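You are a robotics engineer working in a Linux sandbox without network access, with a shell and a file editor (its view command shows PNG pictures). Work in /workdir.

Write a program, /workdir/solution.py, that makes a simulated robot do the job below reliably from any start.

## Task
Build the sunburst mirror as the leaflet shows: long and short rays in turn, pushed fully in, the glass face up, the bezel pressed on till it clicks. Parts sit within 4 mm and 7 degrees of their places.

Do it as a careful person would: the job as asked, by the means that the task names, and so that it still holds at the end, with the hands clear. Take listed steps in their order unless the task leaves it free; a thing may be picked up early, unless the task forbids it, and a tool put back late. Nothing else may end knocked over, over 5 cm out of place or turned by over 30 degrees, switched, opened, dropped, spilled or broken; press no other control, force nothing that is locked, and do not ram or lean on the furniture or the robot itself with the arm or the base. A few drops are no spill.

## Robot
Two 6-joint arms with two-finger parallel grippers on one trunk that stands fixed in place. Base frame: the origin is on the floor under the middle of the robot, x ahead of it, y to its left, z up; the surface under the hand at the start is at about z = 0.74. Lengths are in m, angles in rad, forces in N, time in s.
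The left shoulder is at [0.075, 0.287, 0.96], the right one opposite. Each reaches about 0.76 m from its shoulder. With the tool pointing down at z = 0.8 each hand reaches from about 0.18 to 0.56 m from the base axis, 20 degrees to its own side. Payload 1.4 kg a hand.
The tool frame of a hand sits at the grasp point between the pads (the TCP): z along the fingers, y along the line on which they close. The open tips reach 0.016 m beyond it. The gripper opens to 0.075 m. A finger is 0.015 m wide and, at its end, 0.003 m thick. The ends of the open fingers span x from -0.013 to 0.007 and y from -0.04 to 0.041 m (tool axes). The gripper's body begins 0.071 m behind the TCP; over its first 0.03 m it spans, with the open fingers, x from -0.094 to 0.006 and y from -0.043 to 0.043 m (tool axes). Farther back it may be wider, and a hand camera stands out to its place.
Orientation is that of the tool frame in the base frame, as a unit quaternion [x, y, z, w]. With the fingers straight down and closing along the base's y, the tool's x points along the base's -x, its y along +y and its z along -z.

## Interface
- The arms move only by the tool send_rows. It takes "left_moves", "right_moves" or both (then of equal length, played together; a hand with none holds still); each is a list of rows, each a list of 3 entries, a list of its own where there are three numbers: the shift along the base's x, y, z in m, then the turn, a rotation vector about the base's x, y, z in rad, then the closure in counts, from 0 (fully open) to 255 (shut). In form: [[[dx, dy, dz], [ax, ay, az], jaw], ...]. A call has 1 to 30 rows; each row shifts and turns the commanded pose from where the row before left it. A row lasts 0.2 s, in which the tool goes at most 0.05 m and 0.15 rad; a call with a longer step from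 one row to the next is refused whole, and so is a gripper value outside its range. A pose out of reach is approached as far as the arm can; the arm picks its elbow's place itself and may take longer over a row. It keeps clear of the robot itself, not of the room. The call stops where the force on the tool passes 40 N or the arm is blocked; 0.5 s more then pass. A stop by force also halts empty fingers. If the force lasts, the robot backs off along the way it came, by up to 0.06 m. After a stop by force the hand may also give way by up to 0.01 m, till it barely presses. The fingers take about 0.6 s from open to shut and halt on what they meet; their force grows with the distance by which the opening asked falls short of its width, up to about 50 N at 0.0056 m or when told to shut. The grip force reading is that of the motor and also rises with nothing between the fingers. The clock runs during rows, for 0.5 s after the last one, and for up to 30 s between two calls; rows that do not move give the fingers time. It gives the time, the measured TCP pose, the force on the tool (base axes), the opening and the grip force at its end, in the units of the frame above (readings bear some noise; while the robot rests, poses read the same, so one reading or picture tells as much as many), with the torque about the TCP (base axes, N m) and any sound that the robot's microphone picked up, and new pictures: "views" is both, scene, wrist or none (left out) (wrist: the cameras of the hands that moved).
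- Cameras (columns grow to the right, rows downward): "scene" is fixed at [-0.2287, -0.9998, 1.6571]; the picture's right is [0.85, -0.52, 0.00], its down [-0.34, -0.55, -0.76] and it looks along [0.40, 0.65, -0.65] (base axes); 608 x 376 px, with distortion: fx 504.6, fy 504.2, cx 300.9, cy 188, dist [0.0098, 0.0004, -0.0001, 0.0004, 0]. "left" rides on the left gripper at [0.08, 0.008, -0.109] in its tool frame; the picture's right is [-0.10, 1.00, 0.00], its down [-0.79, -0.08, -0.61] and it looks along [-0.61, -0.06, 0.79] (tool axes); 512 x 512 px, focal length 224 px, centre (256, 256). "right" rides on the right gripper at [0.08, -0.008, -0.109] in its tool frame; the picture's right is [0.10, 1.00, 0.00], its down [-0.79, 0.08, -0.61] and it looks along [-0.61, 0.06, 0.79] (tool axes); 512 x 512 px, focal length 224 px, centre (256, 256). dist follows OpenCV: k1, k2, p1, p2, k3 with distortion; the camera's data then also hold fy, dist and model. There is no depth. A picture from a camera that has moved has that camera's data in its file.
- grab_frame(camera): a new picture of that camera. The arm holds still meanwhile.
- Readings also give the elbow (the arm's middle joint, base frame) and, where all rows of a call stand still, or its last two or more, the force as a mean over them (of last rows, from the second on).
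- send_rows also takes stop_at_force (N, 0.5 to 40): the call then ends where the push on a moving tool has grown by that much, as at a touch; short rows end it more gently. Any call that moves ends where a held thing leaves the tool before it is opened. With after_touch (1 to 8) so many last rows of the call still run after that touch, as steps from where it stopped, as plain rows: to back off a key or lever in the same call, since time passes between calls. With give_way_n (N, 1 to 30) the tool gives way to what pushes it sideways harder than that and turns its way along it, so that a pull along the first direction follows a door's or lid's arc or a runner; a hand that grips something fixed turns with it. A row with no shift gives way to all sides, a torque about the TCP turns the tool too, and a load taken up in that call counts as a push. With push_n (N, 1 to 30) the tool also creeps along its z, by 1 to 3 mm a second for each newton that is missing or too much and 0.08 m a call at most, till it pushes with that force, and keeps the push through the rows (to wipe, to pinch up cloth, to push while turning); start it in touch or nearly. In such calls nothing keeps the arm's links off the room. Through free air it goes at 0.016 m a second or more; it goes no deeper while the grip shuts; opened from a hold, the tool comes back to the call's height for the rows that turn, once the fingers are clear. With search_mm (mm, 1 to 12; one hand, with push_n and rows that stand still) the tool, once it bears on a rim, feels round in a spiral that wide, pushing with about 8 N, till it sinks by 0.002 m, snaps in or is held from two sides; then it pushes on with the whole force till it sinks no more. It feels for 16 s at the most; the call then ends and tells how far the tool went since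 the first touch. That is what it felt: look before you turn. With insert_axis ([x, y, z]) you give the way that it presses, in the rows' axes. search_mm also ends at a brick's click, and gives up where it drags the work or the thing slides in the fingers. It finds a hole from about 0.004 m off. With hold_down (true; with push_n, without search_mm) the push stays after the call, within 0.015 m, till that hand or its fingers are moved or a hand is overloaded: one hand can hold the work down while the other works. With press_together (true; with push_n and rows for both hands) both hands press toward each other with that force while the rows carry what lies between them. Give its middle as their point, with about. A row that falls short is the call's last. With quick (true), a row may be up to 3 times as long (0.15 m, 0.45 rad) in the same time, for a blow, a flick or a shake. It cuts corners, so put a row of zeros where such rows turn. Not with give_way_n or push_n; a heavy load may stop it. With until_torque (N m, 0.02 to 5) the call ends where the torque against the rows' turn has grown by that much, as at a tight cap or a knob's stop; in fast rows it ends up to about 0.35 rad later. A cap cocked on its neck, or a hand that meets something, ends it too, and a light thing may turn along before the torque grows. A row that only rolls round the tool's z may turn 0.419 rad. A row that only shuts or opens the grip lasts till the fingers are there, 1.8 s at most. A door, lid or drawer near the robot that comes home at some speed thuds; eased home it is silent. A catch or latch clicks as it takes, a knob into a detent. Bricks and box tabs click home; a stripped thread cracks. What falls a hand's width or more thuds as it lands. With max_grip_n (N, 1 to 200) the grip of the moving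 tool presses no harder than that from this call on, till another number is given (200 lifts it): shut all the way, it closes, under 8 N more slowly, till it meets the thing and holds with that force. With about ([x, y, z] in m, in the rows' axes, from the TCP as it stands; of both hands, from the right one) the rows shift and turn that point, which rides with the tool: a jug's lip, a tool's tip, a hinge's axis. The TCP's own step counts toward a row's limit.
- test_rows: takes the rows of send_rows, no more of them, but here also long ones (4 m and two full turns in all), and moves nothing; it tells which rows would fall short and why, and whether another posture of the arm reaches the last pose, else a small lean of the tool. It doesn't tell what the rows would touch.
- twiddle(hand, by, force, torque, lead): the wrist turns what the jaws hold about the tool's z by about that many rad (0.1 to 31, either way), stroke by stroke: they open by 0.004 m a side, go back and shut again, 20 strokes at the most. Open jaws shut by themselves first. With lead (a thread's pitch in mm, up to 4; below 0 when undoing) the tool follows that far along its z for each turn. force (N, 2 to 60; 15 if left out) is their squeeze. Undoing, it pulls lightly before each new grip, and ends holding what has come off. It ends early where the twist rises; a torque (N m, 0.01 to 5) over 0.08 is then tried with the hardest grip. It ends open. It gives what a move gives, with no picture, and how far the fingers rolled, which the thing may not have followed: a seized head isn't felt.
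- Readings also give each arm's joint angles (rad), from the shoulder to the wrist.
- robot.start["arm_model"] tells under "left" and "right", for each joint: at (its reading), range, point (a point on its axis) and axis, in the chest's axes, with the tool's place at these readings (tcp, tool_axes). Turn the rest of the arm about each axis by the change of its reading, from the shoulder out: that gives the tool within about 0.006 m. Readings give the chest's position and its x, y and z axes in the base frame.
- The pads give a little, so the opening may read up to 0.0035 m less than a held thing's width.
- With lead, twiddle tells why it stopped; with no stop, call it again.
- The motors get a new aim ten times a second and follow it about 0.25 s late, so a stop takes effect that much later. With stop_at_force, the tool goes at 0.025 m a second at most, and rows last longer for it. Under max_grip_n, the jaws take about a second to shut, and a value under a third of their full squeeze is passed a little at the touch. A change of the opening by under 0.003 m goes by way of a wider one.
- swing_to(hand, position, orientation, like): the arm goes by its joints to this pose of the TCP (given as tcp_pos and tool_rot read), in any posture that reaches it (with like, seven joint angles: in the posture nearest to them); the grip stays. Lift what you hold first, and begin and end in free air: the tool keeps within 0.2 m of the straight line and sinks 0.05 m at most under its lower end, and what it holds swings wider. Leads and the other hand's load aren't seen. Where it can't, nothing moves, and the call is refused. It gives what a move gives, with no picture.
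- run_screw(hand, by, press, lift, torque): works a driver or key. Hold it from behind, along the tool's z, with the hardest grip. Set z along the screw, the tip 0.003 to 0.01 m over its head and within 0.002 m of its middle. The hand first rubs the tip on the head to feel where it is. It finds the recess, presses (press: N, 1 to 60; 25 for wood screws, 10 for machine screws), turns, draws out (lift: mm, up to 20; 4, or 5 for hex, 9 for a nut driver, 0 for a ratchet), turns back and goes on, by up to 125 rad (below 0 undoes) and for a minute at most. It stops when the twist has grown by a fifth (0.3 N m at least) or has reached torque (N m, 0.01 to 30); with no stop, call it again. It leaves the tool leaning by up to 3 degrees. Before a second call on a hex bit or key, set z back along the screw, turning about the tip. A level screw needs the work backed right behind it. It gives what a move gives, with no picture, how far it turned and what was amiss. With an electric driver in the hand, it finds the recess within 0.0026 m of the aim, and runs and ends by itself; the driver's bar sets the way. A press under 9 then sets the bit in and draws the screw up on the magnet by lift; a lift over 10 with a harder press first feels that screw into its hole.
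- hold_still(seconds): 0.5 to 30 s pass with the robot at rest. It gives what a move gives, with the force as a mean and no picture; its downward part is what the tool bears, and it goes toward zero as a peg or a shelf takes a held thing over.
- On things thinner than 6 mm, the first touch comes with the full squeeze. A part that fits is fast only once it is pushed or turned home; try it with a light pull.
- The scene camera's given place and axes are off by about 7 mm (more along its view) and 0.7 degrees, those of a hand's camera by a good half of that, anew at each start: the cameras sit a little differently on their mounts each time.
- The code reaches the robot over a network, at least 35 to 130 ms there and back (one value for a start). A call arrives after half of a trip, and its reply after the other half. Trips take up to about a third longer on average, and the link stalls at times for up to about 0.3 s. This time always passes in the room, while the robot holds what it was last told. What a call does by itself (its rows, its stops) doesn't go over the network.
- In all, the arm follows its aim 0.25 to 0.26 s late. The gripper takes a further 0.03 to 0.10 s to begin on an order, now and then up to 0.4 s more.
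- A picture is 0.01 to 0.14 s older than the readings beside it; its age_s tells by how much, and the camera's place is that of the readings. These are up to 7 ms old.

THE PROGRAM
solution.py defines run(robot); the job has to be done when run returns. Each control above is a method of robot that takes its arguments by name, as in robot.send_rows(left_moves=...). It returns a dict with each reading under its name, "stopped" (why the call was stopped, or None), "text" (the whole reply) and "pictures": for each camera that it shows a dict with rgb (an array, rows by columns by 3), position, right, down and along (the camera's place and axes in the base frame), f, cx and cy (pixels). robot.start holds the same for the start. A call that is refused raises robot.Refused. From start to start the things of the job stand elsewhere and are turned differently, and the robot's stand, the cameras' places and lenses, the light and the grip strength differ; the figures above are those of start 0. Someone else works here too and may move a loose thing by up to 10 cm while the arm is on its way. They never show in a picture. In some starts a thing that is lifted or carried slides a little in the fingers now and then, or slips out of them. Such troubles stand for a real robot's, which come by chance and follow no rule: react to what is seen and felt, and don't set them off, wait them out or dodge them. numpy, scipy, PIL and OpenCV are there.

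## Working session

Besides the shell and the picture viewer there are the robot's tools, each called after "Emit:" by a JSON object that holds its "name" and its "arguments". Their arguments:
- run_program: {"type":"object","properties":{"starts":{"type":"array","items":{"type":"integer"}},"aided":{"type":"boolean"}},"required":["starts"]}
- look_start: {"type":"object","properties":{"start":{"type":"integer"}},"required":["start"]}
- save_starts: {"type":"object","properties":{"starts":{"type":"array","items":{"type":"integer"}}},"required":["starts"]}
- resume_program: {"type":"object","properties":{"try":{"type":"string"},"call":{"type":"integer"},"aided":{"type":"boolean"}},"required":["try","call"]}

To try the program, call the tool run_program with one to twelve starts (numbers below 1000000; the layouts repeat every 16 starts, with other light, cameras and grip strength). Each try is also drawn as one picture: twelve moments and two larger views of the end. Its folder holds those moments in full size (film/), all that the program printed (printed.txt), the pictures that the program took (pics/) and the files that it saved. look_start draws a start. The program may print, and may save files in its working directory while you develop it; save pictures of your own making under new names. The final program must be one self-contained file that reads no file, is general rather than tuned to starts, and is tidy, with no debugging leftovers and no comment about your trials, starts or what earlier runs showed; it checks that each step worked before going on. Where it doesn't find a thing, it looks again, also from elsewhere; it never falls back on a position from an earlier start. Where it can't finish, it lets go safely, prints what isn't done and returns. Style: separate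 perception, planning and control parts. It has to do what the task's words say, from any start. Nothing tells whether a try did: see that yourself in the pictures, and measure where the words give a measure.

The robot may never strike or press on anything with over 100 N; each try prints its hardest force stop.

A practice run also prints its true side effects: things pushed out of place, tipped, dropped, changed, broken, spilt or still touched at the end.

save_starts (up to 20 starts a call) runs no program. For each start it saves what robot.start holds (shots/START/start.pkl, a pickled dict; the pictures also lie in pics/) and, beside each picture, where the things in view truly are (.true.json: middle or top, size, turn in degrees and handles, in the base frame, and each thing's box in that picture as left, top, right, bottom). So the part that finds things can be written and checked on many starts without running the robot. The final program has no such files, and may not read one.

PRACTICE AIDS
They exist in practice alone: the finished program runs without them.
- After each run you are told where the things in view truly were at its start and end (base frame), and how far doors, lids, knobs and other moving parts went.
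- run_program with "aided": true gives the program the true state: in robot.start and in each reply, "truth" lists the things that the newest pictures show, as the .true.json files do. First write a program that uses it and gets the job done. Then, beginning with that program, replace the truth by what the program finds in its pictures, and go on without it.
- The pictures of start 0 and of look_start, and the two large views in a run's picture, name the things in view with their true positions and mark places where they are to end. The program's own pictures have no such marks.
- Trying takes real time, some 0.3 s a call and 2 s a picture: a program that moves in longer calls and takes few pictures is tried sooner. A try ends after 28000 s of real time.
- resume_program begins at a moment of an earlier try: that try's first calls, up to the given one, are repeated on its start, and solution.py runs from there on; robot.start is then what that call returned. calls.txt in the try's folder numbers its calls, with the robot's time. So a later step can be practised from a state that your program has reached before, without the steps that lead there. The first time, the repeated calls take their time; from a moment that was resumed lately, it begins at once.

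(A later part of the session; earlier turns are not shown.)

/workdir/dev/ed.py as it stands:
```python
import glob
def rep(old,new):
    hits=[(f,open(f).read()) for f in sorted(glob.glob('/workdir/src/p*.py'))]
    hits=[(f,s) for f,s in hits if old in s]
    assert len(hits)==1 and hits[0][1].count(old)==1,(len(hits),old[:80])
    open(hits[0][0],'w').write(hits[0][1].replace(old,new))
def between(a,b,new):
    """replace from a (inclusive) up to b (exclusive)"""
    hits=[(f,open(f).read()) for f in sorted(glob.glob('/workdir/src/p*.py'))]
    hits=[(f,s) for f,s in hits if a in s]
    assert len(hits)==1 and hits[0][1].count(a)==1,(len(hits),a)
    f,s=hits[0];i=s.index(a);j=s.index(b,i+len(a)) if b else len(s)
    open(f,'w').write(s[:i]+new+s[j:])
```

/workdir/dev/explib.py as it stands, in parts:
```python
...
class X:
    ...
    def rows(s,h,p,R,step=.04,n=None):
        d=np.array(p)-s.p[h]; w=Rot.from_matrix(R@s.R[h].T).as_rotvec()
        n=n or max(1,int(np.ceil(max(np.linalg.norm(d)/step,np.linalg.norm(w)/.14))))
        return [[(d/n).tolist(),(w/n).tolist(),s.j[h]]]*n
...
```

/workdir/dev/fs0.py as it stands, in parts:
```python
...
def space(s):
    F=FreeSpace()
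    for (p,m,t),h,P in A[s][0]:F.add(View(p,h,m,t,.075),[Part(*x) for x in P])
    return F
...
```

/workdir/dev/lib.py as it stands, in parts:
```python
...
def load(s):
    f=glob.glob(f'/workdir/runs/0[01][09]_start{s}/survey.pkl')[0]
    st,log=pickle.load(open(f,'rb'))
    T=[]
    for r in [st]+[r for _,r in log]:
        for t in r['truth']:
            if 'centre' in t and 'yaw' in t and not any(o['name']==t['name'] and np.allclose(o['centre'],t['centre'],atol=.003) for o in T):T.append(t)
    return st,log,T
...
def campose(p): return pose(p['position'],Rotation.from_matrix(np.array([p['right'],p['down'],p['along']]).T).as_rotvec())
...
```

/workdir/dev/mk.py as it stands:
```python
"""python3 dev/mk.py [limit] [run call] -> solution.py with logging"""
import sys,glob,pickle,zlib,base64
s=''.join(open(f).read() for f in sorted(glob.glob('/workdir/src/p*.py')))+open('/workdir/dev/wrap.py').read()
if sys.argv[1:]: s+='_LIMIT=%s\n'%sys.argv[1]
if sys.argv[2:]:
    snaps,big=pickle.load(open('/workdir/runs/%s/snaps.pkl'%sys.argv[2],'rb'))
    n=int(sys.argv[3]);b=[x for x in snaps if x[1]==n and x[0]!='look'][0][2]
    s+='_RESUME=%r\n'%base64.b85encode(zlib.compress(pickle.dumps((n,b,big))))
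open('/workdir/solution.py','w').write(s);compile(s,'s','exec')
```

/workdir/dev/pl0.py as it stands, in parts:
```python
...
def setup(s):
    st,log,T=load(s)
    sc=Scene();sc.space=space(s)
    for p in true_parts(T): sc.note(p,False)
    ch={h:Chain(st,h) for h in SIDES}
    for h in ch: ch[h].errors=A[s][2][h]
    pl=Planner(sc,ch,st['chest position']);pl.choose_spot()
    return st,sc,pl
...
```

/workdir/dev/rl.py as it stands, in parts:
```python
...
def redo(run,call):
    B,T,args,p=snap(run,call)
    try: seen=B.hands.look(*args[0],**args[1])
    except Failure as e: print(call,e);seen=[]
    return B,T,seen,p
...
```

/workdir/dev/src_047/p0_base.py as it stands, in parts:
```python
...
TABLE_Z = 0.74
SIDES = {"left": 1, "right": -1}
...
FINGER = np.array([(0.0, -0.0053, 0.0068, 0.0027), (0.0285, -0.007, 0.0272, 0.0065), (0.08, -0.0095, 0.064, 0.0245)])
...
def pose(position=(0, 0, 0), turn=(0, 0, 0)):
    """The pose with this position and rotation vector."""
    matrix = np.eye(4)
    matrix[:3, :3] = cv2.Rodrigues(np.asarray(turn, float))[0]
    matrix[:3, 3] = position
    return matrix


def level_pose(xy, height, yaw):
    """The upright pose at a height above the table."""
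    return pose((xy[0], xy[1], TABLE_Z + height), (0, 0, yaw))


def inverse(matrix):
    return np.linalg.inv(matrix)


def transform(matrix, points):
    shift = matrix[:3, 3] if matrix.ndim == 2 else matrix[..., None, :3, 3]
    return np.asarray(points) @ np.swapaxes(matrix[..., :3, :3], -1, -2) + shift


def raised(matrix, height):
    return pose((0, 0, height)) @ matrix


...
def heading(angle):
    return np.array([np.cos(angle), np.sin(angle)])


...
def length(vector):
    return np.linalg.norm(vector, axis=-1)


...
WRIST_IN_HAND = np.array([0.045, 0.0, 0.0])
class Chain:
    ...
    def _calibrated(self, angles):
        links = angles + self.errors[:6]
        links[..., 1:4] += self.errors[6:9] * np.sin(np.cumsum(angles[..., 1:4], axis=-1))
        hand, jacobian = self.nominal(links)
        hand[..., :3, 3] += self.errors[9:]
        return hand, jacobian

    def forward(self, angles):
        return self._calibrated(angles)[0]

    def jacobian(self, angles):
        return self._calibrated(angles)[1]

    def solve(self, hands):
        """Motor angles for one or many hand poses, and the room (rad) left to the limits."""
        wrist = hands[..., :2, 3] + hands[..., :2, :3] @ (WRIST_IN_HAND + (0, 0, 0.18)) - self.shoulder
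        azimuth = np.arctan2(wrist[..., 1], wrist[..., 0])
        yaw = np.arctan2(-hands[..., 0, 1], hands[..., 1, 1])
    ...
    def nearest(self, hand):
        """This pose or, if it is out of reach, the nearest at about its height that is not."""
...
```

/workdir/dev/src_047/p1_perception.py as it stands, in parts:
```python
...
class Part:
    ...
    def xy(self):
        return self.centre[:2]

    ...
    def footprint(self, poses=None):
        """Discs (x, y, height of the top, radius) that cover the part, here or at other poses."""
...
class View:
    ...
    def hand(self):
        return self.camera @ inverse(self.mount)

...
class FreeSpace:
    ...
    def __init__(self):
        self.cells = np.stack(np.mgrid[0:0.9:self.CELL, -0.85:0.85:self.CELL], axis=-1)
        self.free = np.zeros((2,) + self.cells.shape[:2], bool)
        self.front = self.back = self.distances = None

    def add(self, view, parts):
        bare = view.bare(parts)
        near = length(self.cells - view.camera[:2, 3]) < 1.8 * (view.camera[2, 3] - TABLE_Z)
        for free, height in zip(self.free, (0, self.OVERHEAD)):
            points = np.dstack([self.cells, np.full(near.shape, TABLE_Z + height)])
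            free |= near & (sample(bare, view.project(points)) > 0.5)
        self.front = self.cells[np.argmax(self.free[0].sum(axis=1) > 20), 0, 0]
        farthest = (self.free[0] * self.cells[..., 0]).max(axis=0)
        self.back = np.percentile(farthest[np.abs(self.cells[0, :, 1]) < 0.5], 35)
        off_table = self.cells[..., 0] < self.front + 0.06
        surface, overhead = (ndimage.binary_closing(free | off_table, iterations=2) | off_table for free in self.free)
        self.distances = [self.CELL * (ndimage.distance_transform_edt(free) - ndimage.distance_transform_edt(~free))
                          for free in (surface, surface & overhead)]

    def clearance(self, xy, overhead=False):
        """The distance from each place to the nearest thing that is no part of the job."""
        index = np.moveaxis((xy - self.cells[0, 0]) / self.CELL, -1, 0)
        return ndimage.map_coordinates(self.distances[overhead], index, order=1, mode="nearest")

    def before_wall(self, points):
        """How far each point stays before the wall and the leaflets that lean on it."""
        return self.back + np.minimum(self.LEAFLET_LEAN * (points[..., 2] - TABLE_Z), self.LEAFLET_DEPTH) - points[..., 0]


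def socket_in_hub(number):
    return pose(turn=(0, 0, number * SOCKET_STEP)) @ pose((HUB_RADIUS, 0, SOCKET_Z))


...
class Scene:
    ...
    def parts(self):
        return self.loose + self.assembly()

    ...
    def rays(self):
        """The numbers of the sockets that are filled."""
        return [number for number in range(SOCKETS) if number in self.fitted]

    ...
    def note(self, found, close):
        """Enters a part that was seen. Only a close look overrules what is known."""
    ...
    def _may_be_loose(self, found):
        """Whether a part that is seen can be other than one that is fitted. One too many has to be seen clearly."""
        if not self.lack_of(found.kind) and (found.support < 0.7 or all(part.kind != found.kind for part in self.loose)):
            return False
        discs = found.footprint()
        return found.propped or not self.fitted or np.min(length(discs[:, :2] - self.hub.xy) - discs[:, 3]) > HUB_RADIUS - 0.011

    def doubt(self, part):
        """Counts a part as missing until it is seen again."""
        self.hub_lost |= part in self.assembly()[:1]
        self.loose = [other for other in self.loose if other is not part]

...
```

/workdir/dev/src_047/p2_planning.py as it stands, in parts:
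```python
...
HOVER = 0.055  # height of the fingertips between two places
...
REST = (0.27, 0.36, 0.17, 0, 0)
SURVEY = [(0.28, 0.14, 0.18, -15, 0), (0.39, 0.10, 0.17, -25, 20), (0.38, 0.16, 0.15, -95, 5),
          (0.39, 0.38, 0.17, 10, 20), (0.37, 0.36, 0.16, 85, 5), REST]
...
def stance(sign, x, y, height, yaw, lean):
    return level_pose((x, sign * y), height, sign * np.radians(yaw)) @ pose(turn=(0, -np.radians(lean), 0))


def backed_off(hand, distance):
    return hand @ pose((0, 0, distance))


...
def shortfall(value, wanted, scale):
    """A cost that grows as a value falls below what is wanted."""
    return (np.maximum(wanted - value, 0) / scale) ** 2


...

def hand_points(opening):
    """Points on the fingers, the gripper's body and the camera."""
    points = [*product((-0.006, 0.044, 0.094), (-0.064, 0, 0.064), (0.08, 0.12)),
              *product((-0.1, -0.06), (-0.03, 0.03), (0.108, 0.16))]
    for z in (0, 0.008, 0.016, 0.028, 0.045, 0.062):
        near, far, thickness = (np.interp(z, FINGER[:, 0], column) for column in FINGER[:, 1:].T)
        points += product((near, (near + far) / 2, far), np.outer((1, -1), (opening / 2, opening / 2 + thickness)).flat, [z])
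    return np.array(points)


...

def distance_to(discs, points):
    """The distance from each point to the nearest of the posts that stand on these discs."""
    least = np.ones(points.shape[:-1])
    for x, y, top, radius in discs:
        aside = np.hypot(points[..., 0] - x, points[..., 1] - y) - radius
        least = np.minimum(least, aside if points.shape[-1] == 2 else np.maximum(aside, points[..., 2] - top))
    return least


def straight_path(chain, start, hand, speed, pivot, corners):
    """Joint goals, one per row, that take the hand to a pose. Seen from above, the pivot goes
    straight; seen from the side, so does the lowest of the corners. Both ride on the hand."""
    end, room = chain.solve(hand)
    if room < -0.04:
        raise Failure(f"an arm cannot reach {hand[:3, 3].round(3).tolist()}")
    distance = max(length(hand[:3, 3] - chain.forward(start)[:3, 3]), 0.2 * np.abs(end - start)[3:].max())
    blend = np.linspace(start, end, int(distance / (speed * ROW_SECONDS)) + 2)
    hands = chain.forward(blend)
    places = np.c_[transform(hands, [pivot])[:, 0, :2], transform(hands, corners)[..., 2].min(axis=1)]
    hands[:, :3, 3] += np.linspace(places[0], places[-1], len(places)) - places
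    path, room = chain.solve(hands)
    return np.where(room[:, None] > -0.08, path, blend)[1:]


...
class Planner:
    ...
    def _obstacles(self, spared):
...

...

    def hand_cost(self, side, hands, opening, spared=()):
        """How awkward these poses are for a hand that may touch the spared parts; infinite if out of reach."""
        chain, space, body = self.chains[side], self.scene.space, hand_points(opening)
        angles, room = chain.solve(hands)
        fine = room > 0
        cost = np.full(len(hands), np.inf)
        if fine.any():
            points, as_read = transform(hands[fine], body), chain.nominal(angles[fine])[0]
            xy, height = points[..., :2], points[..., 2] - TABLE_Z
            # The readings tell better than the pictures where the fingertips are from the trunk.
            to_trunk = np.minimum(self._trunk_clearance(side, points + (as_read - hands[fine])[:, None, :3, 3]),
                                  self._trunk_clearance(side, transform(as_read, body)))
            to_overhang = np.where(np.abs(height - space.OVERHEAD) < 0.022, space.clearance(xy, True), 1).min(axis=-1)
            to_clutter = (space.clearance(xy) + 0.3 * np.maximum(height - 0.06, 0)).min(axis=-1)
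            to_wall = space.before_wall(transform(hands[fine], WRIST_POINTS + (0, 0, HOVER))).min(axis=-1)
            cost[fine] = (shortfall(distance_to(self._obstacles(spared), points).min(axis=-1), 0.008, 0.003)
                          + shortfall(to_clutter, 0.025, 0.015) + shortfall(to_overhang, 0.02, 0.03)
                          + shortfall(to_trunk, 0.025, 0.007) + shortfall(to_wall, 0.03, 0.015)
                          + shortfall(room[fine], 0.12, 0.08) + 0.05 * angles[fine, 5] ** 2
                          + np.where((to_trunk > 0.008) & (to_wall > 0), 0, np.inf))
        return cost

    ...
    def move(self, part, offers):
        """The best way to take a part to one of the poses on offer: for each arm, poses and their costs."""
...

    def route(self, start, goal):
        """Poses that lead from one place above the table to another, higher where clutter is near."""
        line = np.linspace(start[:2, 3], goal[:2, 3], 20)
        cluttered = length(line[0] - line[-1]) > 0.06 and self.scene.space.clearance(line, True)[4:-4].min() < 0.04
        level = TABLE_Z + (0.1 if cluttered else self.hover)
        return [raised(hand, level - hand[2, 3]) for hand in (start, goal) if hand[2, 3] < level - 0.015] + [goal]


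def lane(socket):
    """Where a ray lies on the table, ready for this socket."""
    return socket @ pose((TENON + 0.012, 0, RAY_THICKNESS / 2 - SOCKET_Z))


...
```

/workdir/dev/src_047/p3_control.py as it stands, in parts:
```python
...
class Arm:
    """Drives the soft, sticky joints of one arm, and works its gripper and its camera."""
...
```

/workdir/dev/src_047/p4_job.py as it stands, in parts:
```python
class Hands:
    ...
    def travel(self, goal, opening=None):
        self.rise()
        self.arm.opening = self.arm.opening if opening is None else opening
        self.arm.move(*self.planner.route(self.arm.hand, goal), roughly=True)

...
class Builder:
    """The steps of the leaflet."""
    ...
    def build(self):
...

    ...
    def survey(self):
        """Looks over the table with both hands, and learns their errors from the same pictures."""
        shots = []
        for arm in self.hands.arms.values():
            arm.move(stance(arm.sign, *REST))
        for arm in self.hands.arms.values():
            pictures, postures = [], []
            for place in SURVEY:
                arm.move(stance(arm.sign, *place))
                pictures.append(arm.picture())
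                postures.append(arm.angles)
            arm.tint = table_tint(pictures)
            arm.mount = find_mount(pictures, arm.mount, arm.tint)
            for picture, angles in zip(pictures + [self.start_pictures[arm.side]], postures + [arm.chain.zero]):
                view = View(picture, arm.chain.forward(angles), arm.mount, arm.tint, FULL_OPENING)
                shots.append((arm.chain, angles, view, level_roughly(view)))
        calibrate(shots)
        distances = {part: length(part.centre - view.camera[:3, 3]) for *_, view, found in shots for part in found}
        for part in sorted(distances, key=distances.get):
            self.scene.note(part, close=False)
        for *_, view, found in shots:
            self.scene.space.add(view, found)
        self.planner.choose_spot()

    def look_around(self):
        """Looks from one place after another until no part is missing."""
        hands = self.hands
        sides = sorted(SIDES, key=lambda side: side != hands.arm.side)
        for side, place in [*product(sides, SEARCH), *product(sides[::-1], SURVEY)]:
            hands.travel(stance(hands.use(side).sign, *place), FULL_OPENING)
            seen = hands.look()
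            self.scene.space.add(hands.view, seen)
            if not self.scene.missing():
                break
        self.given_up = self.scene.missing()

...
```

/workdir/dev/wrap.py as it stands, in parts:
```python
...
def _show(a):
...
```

View /workdir/dev/m.jpg

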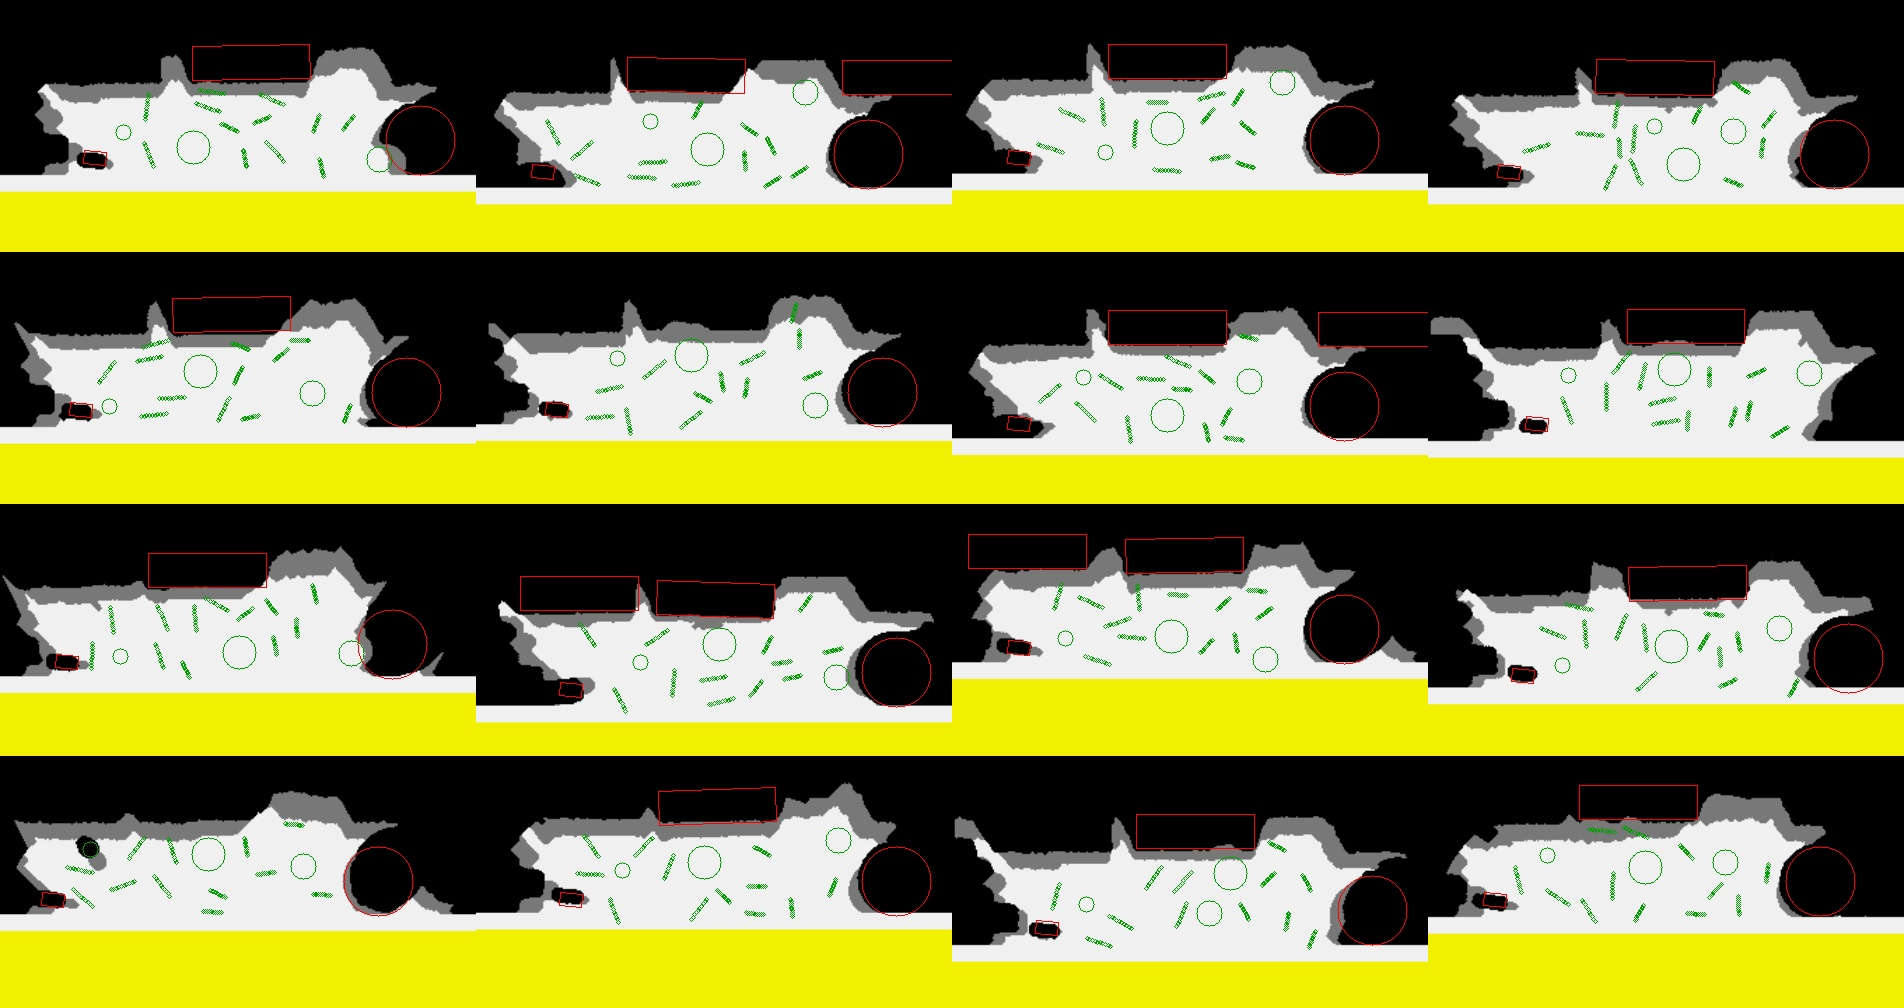

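```bash
cd /workdir/dev; cat lib.py | head -60; python3 - <<'E'
import pickle
C=pickle.load(open('clutter.pkl','rb'))
for l in (9,11,2): print(l,[(t['name'],t['centre'],t.get('size'),t.get('yaw')) for t in C[l] if 'mailer' not in t['name']])
E
grep -n "PARTS16" ../runs/040*/log.txt | cut -d: -f1 | uniq -c
```

```text
import pickle,sys,glob,time
for _f in ('p0_base','p1_perception','p2_planning','p3_control','p4_job'):
    if glob.glob(f'/workdir/src/{_f}.py'): exec(compile(open(f'/workdir/src/{_f}.py').read(),f'/workdir/src/{_f}.py','exec'))
np.set_printoptions(suppress=True,linewidth=200,precision=2)
KIND={'mirror hub':'hub','long gold ray':'long','short teal ray':'short','round mirror':'mirror','gold bezel':'bezel'}
def true_parts(truth): return [Part.lying(KIND[t['name']],np.array(t['centre'][:2]),np.radians(t['yaw'])) for t in truth if t['name'] in KIND and 'yaw' in t]
def load(s):
    f=glob.glob(f'/workdir/runs/0[01][09]_start{s}/survey.pkl')[0]
    st,log=pickle.load(open(f,'rb'))
    T=[]
    for r in [st]+[r for _,r in log]:
        for t in r['truth']:
            if 'centre' in t and 'yaw' in t and not any(o['name']==t['name'] and np.allclose(o['centre'],t['centre'],atol=.003) for o in T):T.append(t)
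    return st,log,T
def draw(v,parts,scale=2,rows=350,text=True):
    im=cv2.resize(np.clip(v.rgb[:rows,:,::-1]*180,0,255).astype(np.uint8),None,fx=scale,fy=scale,interpolation=cv2.INTER_CUBIC)
    for p in parts:
        P,n=v.outline(p)
        for u in (v.project(P)+.5)*scale:
            if 0<=u[0]<im.shape[1] and 0<=u[1]<im.shape[0]: im[int(u[1]),int(u[0])]=(0,0,255)
        if text: cv2.putText(im,'%d'%(p.support*100),tuple(np.clip(v.project(p.centre)*scale+10,-999,9999).astype(int).tolist()),0,.45,(255,0,0),1)
    return im
def sheet(ims,cols,out='/workdir/dev/m.jpg'):
    ims=list(ims)
    while len(ims)%cols: ims.append(np.zeros_like(ims[0]))
    cv2.imwrite(out,np.vstack([np.hstack(ims[i:i+cols]) for i in range(0,len(ims),cols)]))
def campose(p): return pose(p['position'],Rotation.from_matrix(np.array([p['right'],p['down'],p['along']]).T).as_rotvec())
def masks(v,rows=350):
    im=np.clip(v.rgb[:rows,:,::-1]*180,0,255).astype(np.uint8)
    for k,c in dict(table=(200,255,200),hub=(0,0,255),long=(0,255,255),short=(255,255,0),mirror=(255,0,0)).items(): im[v.masks[k][:rows]]=c
    im[v.open[:rows]==0]//=2
    return im
9 [('leaflet', [0.559, -0.005, 0.887], [0.42, 0.121, 0.295], -92.0), ('oak table top', [0.3, -0.65, 0.796], [0.25, 0.25, 0.012], -90.0), ('leaflet', [0.579, 0.48, 0.887], [0.42, 0.121, 0.295], -90.0), ('stopper pack', [0.235, 0.51, 0.75], [0.08, 0.045, 0.02], -95.0)]
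11 [('leaflet', [0.615, -0.077, 0.887], [0.42, 0.121, 0.295], -89.0), ('stopper pack', [0.285, 0.51, 0.75], [0.08, 0.045, 0.02], -95.0), ('oak table top', [0.35, -0.65, 0.796], [0.25, 0.25, 0.012], -90.0), ('leaflet', [0.629, 0.48, 0.887], [0.42, 0.121, 0.295], -90.0)]
2 [('leaflet', [0.679, 0.08, 0.887], [0.42, 0.121, 0.295], -90.0), ('oak table top', [0.4, -0.55, 0.796], [0.25, 0.25, 0.012], -90.0), ('stopper pack', [0.335, 0.61, 0.75], [0.08, 0.045, 0.02], -95.0), ('leaflet', [0.679, 0.58, 0.887], [0.42, 0.121, 0.295], -90.0), ('leaflet', [0.674, -0.67, 0.887], [0.42, 0.121, 0.295], -90.0)]
    149 ../runs/040_start113/log.txt
     15 ../runs/040_start116/log.txt
      1 ../runs/040_start121/log.txt
    151 ../runs/040_start123/log.txt
```

```bash
cd /workdir/dev; python3 - <<'E'
from rl import *
args=[]
for run in ('040_start113','040_start116','040_start123','039_start97','039_start107'):
    L=open('../runs/%s/log.txt'%run).read().split('\n');n=[int(l.split()[0]) for l in L if 'PARTS16' in l]
    B,T,seen,p=redo(run,n[0]);S=B.scene
    ks=[k for k in S.COUNTS if sum(q.kind==k for q in S.parts())>S.COUNTS[k]]
    print(run,n[0],n[-1],[(_show(q),round(q.support,2),q.shown,S.space.clearance(q.xy[None])) for q in S.loose[-1:]],ks,B.scene.space.back)
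    args.append('%s:%d'%(run,n[0]))
import os;os.system('python3 rl.py x 3 1 0,0,512,340 '+' '.join(args))
E
```

```text
040_start113 29 607 [('mirror@[604 396]/0', np.float64(0.85), np.float64(0.6), array([0.03]))] ['mirror'] 0.5700000000000001
040_start116 71 128 [('long@[421 229]/64', np.float64(0.98), np.float64(1.0), array([0.17]))] ['long'] 0.6
040_start123 28 599 [('mirror@[614 291]/0', np.float64(0.83), np.float64(0.5128205128205128), array([0.02]))] ['mirror'] 0.56
039_start97 29 726 [('mirror@[603 395]/0', np.float64(0.78), np.float64(0.525), array([0.02]))] ['mirror'] 0.5650000000000001
039_start107 28 704 [('mirror@[614 291]/0', np.float64(0.82), np.float64(0.5128205128205128), array([0.01]))] ['mirror'] 0.5650000000000001
```

View /workdir/dev/m.jpg

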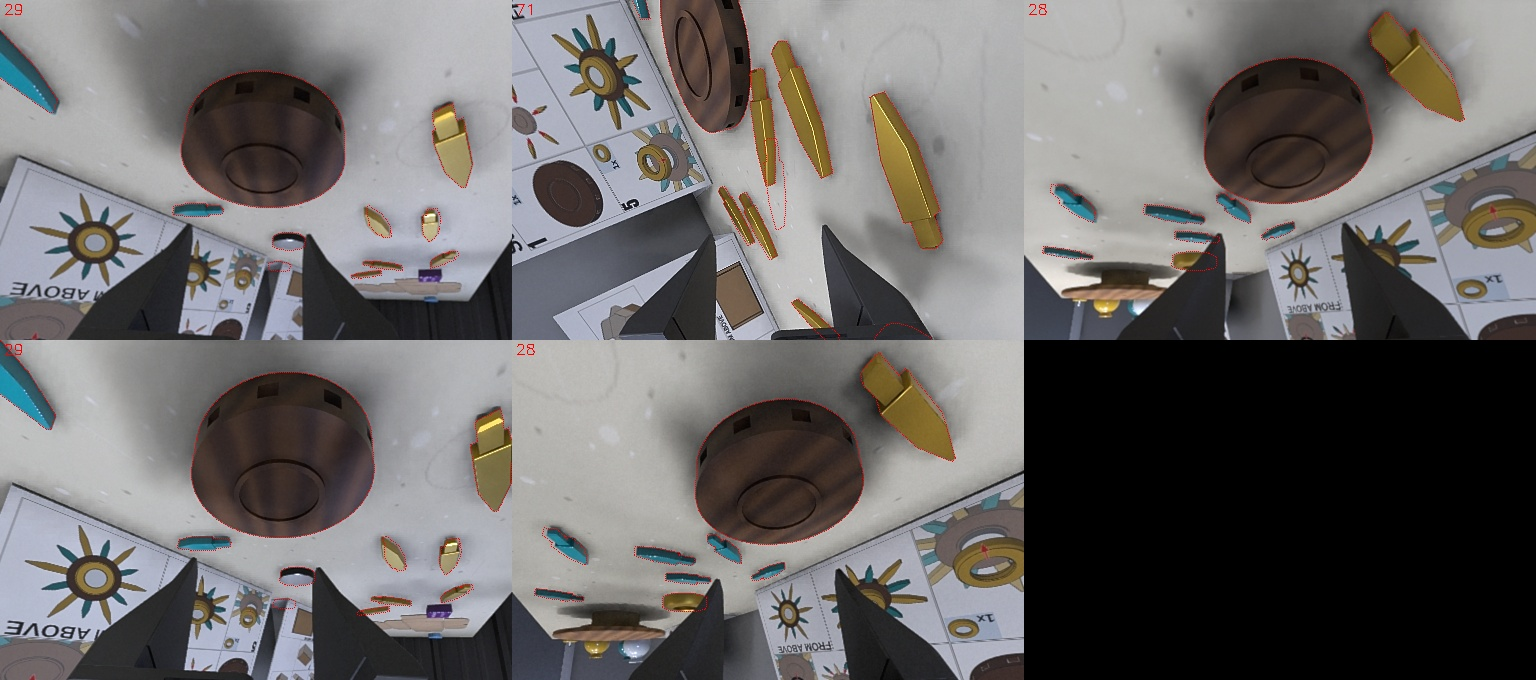

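```bash
cd /workdir/dev; cat > dry.py <<'E'
"""python3 dry.py seeds layouts... : ideal kinematic run, true clearances"""
import sys;ARGS=list(map(int,sys.argv[1:]))
from pl0 import *
import traceback
C=pickle.load(open('clutter.pkl','rb'))
G=lambda *r:np.array(list(product(*[np.linspace(*x) for x in r])))
BODY=np.r_[G((-.006,.094,4),(-.064,.064,5),(.08,.12,2))];CAM=G((-.1,-.06,2),(-.03,.03,2),(.108,.16,2))
WR=np.r_[G((.04,.103,3),(-.03,.03,2),(.15,.22,2)),G((-.04,.05,2),(-.04,.04,2),(.22,.3,2))]
def clear(l,P):
    out={}
    L=[t for t in C[l] if t['name']=='leaflet'];oak=[t for t in C[l] if 'oak' in t['name']][0]['centre']
    L=L+[dict(centre=(oak[0]+.274,oak[1]-.12),yaw=-90)]
    d=[]
    for t in L:
        q=transform(inverse(level_pose(t['centre'],0,np.radians(t['yaw']+90))),P)
        d.append(np.max([(-.0605+.41*q[...,2]-q[...,0])*.925,np.abs(q[...,1])-.21,q[...,2]-.295],axis=0))
    out['leaf']=np.min(d,axis=0)
    out['wall']=oak[0]+.345-P[...,0]
    out['oak']=np.maximum(length(P[...,:2]-oak[:2])-.125,np.abs(P[...,2]-.796)-.006)
    return out
class R: Refused=KeyError
def go(l,seed):
    st,sc,pl=setup(l);r=R();r.start=st;B=Builder(r);H=B.hands;B.scene=H.scene=sc;B.planner=H.planner=pl
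    rng=np.random.default_rng(seed*16+l)
    if seed:
        for p in rng.choice(sc.parts(),3,False):
            p0=p.pose
            for t in range(30):
                p.pose=pose((*rng.uniform(.04,.1)*heading(rng.uniform(0,7)),0))@p0;d=p.footprint()
                if (distance_to(pl._obstacles([p]),d[:,:2])-d[:,3]).min()>.01 and (sc.space.clearance(d[:,:2])-d[:,3]).min()>0.01 and (d[:,0]-d[:,3]).min()>max(sc.space.front,.17): break
            else: p.pose=p0
    for s in SIDES: H.arms[s].chain=pl.chains[s]
    worst={};rows=[0];costs=[]
    def follow(a,path,force=0,free=0):
        Q=np.array(path);h=a.chain.forward(Q);rows[0]+=len(Q)+4.5
        w=np.array([x@pose(WRIST_IN_HAND,(0,0,-a.sign*q[5])) for x,q in zip(h,Q)])
        sets=dict(body=transform(h,BODY),cam=transform(h,CAM),fing=transform(h,hand_points(a.width)[26:]),wrist=transform(w,WR))
        if a.held: sets['held']=transform(h@a.in_hand,np.concatenate(a.held.solids))
        for n,P in sets.items():
            for o,d in clear(l,P).items():
                if d.min()<worst.get(o,(1,))[0]:
                    i=d.min(axis=1).argmin()
                    worst[o]=(d.min(),n,'%d/%d'%(i+1,len(Q)),'>'.join([f.name for f in traceback.extract_stack()][2:-2][-3:]),(h[i,:2,3]*1e3).astype(int))
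        a.angles=Q[-1];a.adopt(h[-1])
        if not a.held:a.width=a.opening
    def adopt(a,h):
        if a.held:a.held.pose=a.hand@a.in_hand
    def jaws(a,o): a.opening=o;a.width=max(min(o,.075),.016)
    Arm.follow,Arm.adopt,Arm.set_jaws=follow,adopt,jaws
    class V: fit=lambda *a,**k:None
    H.view=V();H.look=lambda *a,**k:sc.parts();H._check_grip=lambda:None;H.heard_click=lambda:True
    sc.measure_rays=lambda v:{n:(.002 if rng.random()<.4 else 0) for n in sc.rays()}
    sc.grain.learn=sc.grain.axis=lambda *a:0;globals()['socket_turn']=lambda *a:(0,1)
    B.enter_socket=lambda *a:True
    tk=H.take
    def take(p,m):
        if m.cost>6: costs.append('%s(%d,%d):%.0f'%(p.kind[0],*p.xy*1e3,m.cost))
        return tk(p,m)
    H.take=take;B.ATTEMPTS=1;msg=''
    try:
        for a in H.arms.values():
            for s in [REST]+SURVEY*(seed==0): a.move(stance(a.sign,*s))
        if seed==0:
            print('   survey',*['%s %d %s'%(o,v[0]*1e3,v[1:]) for o,v in worst.items() if v[0]<.012]);worst.clear()
            m=sc.missing;sc.missing=lambda:1;sc.space.add=lambda *a:0;B.look_around();sc.missing=m;B.given_up=0;rows[0]=0
            print('   search',*['%s %d %s'%(o,v[0]*1e3,v[1:]) for o,v in worst.items() if v[0]<.012]);worst.clear()
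        B.survey=lambda:0;B.build()
    except Failure as e: msg='FAIL '+str(e)
    print(l,seed,'%ds'%(rows[0]*.2),msg,*costs,*['| %s %d %s %s %s %s'%(o,v[0]*1e3,*v[1:]) for o,v in worst.items() if v[0]<.01],flush=True)
if __name__=='__main__':
  for l in ARGS[2:]:
    for seed in range(ARGS[0],ARGS[1]): go(l,seed)
E
cat > dry <<'E'
#!/bin/bash
cd /workdir/dev; export OMP_NUM_THREADS=1 OPENBLAS_NUM_THREADS=1
python3 dry.py $1 $2 0 1 2 3 4 5 6 7 > d0.txt 2>&1 & python3 dry.py $1 $2 8 9 10 11 12 13 14 15 > d1.txt 2>&1; wait; cat d0.txt d1.txt | grep -v '^ *s[a-z]*$' | cut -c1-210
E
chmod +x dry; time ./dry 0 1
```

```text
Traceback (most recent call last):
  File "/workdir/dev/dry.py", line 72, in <module>
    for seed in range(ARGS[0],ARGS[1]): go(l,seed)
                                        ~~^^^^^^^^
  File "/workdir/dev/dry.py", line 67, in go
    B.survey=lambda:0;B.build()
                      ~~~~~~~^^
  File "/workdir/src/p4_job.py", line 224, in build
    self.persist(self.study_hub)
    ~~~~~~~~~~~~^^^^^^^^^^^^^^^^
  File "/workdir/src/p4_job.py", line 236, in persist
    return step(*arguments)
  File "/workdir/src/p4_job.py", line 308, in study_hub
    turn, plainness = socket_turn(hands.view, hub)
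                      ~~~~~~~~~~~^^^^^^^^^^^^^^^^^
  File "/workdir/src/p1_perception.py", line 417, in socket_turn
    eye = transform(inverse(hub.pose), view.camera[:3, 3])
                                       ^^^^^^^^^^^
AttributeError: 'V' object has no attribute 'camera'
Traceback (most recent call last):
  File "/workdir/dev/dry.py", line 72, in <module>
    for seed in range(ARGS[0],ARGS[1]): go(l,seed)
                                        ~~^^^^^^^^
  File "/workdir/dev/dry.py", line 67, in go
    B.survey=lambda:0;B.build()
                      ~~~~~~~^^
  File "/workdir/src/p4_job.py", line 224, in build
    self.persist(self.study_hub)
    ~~~~~~~~~~~~^^^^^^^^^^^^^^^^
  File "/workdir/src/p4_job.py", line 236, in persist
    return step(*arguments)
  File "/workdir/src/p4_job.py", line 308, in study_hub
    turn, plainness = socket_turn(hands.view, hub)
                      ~~~~~~~~~~~^^^^^^^^^^^^^^^^^
  File "/workdir/src/p1_perception.py", line 417, in socket_turn
    eye = transform(inverse(hub.pose), view.camera[:3, 3])
                                       ^^^^^^^^^^^
AttributeError: 'V' object has no attribute 'camera'
real	0m1.249s
user	0m1.967s
sys	0m0.422s
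```

```bash
cd /workdir/dev; sed -i "s/globals()\['socket_turn'\]/sys.modules['lib'].__dict__['socket_turn']/" dry.py; time ./dry 0 3
```

```text
0 0 664s 
0 1 666s 
0 2 668s 
1 0 662s 
1 1 639s 
1 2 649s 
2 0 654s 
2 1 633s 
2 2 654s 
3 0 666s 
3 1 654s  s(643,-328):7 | wall 5 cam 4/5 take>take>reach [ 640 -333]
3 2 703s 
4 0 618s 
4 1 621s 
4 2 664s 
5 0 707s 
5 1 696s 
5 2 695s 
6 0 685s 
6 1 662s 
6 2 677s 
7 0 644s 
7 1 664s 
7 2 663s 
8 0 673s  | oak 7 held 2/11 carry_over>travel>rise [ 355 -373]
8 1 686s 
8 2 667s  | oak 7 held 2/11 carry_over>travel>rise [ 355 -373]
9 0 682s 
9 1 650s 
9 2 680s 
10 0 640s 
10 1 701s 
10 2 674s 
11 0 621s  | leaf 2 wrist 2/5 take>take>reach [525 286]
11 1 672s  | leaf 2 wrist 2/5 take>take>reach [525 286]
11 2 690s  | leaf 2 wrist 2/5 take>take>reach [525 286]
12 0 670s  m(565,528):10
12 1 658s  m(565,528):10
12 2 682s  m(606,617):15
13 0 688s 
13 1 699s 
13 2 723s 
14 0 637s 
14 1 683s  | oak 8 fing 4/5 take>take>reach [ 292 -488]
14 2 647s 
15 0 667s  l(633,228):10 l(626,107):6
15 1 673s  l(633,228):10
15 2 710s  l(633,228):10
real	2m16.474s
user	4m27.030s
sys	0m1.084s
```

```bash
cd /workdir/dev; python3 - <<'E'
from ed import *
rep('''    def jacobian(self, angles):
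        return self._calibrated(angles)[1]
''','''    def jacobian(self, angles):
        return self._calibrated(angles)[1]

    def unrolled(self, angles):
        """The pose that the hand would have without its roll. The wrist is fixed in this frame."""
        return self.forward(angles * (1, 1, 1, 1, 1, 0))
''')
rep('self.front = self.back = self.distances = None','self.front = self.back = self.gaps = self.distances = None')
rep('''< 0.5], 35)
''','''< 0.5], 35)
        gaps = farthest > self.back + self.LEAFLET_DEPTH / 2
        self.gaps = np.where(gaps, self.CELL * ndimage.distance_transform_edt(gaps) - 0.025, -1)
''')
between('''        """How far each point stays before the wall and''','''

def socket_in_hub''','''        """How far each point stays before the wall, and before or beside the leaflets that stand there."""
        x, y, z = np.moveaxis(points, -1, 0)
        to_leaflets = np.maximum(self.back + self.LEAFLET_LEAN * (z - TABLE_Z) - x, np.interp(y, self.cells[0, :, 1], self.gaps))
        return np.minimum(to_leaflets, self.back + self.LEAFLET_DEPTH - x)
''')
between('def hand_points(opening):','def distance_to(','''BODY_POINTS = np.array([*product((-0.006, 0.044, 0.094), (-0.064, 0, 0.064), (0.08, 0.12)),  # the gripper's body
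                        *product((-0.1, -0.06), (-0.03, 0.03), (0.108, 0.16))])  # the camera
WRIST_POINTS = np.array([*product([0.15], (-0.03, 0.03), (0.15, 0.22)),  # the motor that juts out ahead
                         *product([0.095], (-0.04, 0.04), [0.3])])


def hand_points(opening):
    """Points on the fingers, the gripper's body and the camera."""
    points = list(BODY_POINTS)
    for z in (0, 0.008, 0.016, 0.028, 0.045, 0.062):
        near, far, thickness = (np.interp(z, FINGER[:, 0], column) for column in FINGER[:, 1:].T)
        points += product((near, (near + far) / 2, far), np.outer((1, -1), (opening / 2, opening / 2 + thickness)).flat, [z])
    return np.array(points)


''')
rep('''    def hand_cost(self, side''','''    def _wall_clearance(self, side, angles, backing=0.0):
        """How far the hand and the wrist stay from the wall and the leaflets in each posture, also when backed off."""
        chain = self.chains[side]
        points = [transform(backed_off(frames, distance), body) for distance in (0, backing)
                  for frames, body in ((chain.forward(angles), BODY_POINTS), (chain.unrolled(angles), WRIST_POINTS))]
        return self.scene.space.before_wall(np.concatenate(points, axis=1)).min(axis=1)

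    def hand_cost(self, side''')
rep('to_wall = space.before_wall(transform(hands[fine], WRIST_POINTS + (0, 0, HOVER))).min(axis=-1)','to_wall = self._wall_clearance(side, angles[fine], HOVER)')
rep('shortfall(to_wall, 0.03, 0.015)','shortfall(to_wall, 0.03, 0.01)')
rep('(to_wall > 0)','(to_wall > -0.008)')
between('    def route(self, start, goal):','''

def lane(''','''    def route(self, side, start, goal):
        """Poses that lead from one place above the table to another: higher where clutter is near,
        and drawn back where the wrist would brush a leaflet."""
        chain, line = self.chains[side], np.linspace(start[:2, 3], goal[:2, 3], 20)
        cluttered = length(line[0] - line[-1]) > 0.06 and self.scene.space.clearance(line, True)[4:-4].min() < 0.04
        level = TABLE_Z + (0.1 if cluttered else self.hover)
        for limit in line[:, 0].max() - np.arange(0, 0.11, 0.02):
            ends = [chain.nearest(pose((min(limit - hand[0, 3], 0), 0, max(level - hand[2, 3], 0))) @ hand) for hand in (start, goal)]
            if self._wall_clearance(side, straight_path(chain, chain.solve(ends[0])[0], ends[1], 0.05)).min() > 0.02:
                break
        return [end for end, hand in zip(ends, (start, goal)) if length((end - hand)[:3, 3]) > 0.015] + [goal]
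''')
rep('def straight_path(chain, start, hand, speed, pivot, corners):','def straight_path(chain, start, hand, speed, pivot=WRIST_IN_HAND, corners=np.zeros((1, 3))):')
rep('self.planner.route(self.arm.hand, goal)','self.planner.route(self.arm.side, self.arm.hand, goal)')
# phantom
rep('(found.support < 0.7 or all(','(found.support * found.shown < 0.65 or all(')
rep('''        for part in sorted(distances, key=distances.get):
            self.scene.note(part, close=False)
        for *_, view, found in shots:
            self.scene.space.add(view, found)
''','''        for part in sorted(distances, key=lambda part: (part.shown < 0.9, distances[part])):
            self.scene.note(part, close=False)
        for *_, view, found in shots:
            self.scene.map_free_space(view, found)
''')
rep('self.scene.space.add(hands.view, seen)','self.scene.map_free_space(hands.view, seen)')
rep('''    def doubt(self, part):''','''    def map_free_space(self, view, found):
        """Adds a view to the map. Of the things found in it, only those entered as parts count as free."""
        self.space.add(view, [part for part in found if any(map(part.coincides, self.parts()))])

    def doubt(self, part):''')
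E
time ./dry 0 4
```

```text
0 0 664s 
0 1 666s 
0 2 668s 
0 3 643s 
1 0 662s 
1 1 647s 
1 2 649s 
1 3 652s 
2 0 661s 
2 1 634s 
2 2 661s 
2 3 663s 
3 0 672s 
3 1 661s  s(643,-328):15
3 2 710s 
3 3 656s 
4 0 625s 
4 1 631s 
4 2 671s 
4 3 649s 
5 0 707s  s(682,-286):9
5 1 696s  s(682,-286):9
5 2 695s  s(682,-286):9
5 3 694s  s(682,-286):9
6 0 689s 
6 1 667s 
6 2 681s 
6 3 736s 
7 0 650s 
7 1 671s 
7 2 663s 
7 3 666s 
8 0 673s  | oak 7 held 2/11 carry_over>travel>rise [ 355 -373]
8 1 686s 
8 2 668s  | oak 7 held 2/11 carry_over>travel>rise [ 355 -373]
8 3 672s  | oak 7 held 2/11 carry_over>travel>rise [ 355 -373]
9 0 693s 
9 1 651s 
9 2 686s 
9 3 670s  s(508,-253):7 | leaf 9 held 1/11 carry_over>travel>rise [ 500 -247]
10 0 640s 
10 1 701s 
10 2 690s 
10 3 676s 
11 0 626s 
11 1 673s 
11 2 696s 
11 3 641s 
12 0 670s  m(565,528):10
12 1 658s  m(565,528):10
12 2 682s  m(606,617):15
12 3 669s  m(565,528):10
13 0 688s 
13 1 699s 
13 2 723s 
13 3 687s 
14 0 633s 
14 1 678s  | oak 8 fing 4/5 take>take>reach [ 292 -488]
14 2 641s 
14 3 652s 
15 0 667s  l(633,228):10 l(626,107):6
15 1 673s  l(633,228):10
15 2 710s  l(633,228):10
15 3 690s  l(633,228):10 l(626,107):6
real	3m31.301s
user	6m48.818s
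sys	0m1.244s
```

```bash
cd /workdir/dev; cat > wr3.py <<'E'
from pl0 import *
import json
st,sc,pl=setup(9);c=pl.chains['right'];c.errors*=0
mount=inverse(c.hand)@campose(st['pictures']['right'])
H=[campose(json.load(open('/workdir/runs/047_start137/pics/%03d_right.json'%n)))@inverse(mount) for n in (80,89,96)]
low=raised(H[1],-.049);up=backed_off(low,.055)
print(sc.space.back,pl.hand_cost('right',np.array([low]),.03,sc.parts()),pl._wall_clearance('right',c.solve(np.array([low,up]))[0])*1e3)
t=time.time();print([h[:3,3] for h in pl.route('right',up,H[2])],up[:3,3],time.time()-t)
print([h[:3,3] for h in pl.route('right',H[0],H[1])])
print(sc.space.cells[0,sc.space.gaps>-1,1][[0,-1]],sc.space.cells[0,sc.space.gaps>0,1][[0,-1]])
E
python3 wr3.py; cd ..; python3 dev/mk.py 1300; cat dev/f
```

```text
0.495 [inf] [  6.35 -11.8 ]
[array([ 0.33, -0.33,  0.8 ]), array([ 0.28, -0.03,  0.79])] [ 0.37 -0.33  0.8 ] 0.01088094711303711
[array([ 0.31, -0.35,  0.81]), array([ 0.35, -0.35,  0.81])]
[-0.52  0.28] [-0.5  -0.24]
#!/bin/bash
for d in /workdir/runs/$1*; do echo "== $(basename $d) enter $(grep -c enter_socket $d/log.txt) miss $(grep -c '= False' $d/log.txt) reseat $(grep -c reseat_ray $d/log.txt) around $(grep -c look_around $d/log.txt)"; grep "FAILURE\|STOPPED\|HEARD\|INJECT" $d/log.txt | sed 's/  */ /g; s/^ //; s/FAILURE \(the \)\?//; s/ as it should be//; s/is not where it was/gone/' | cut -d' ' -f1,3- | cut -c1-70 | head -${2:-9} | paste -sd'|'; done
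```

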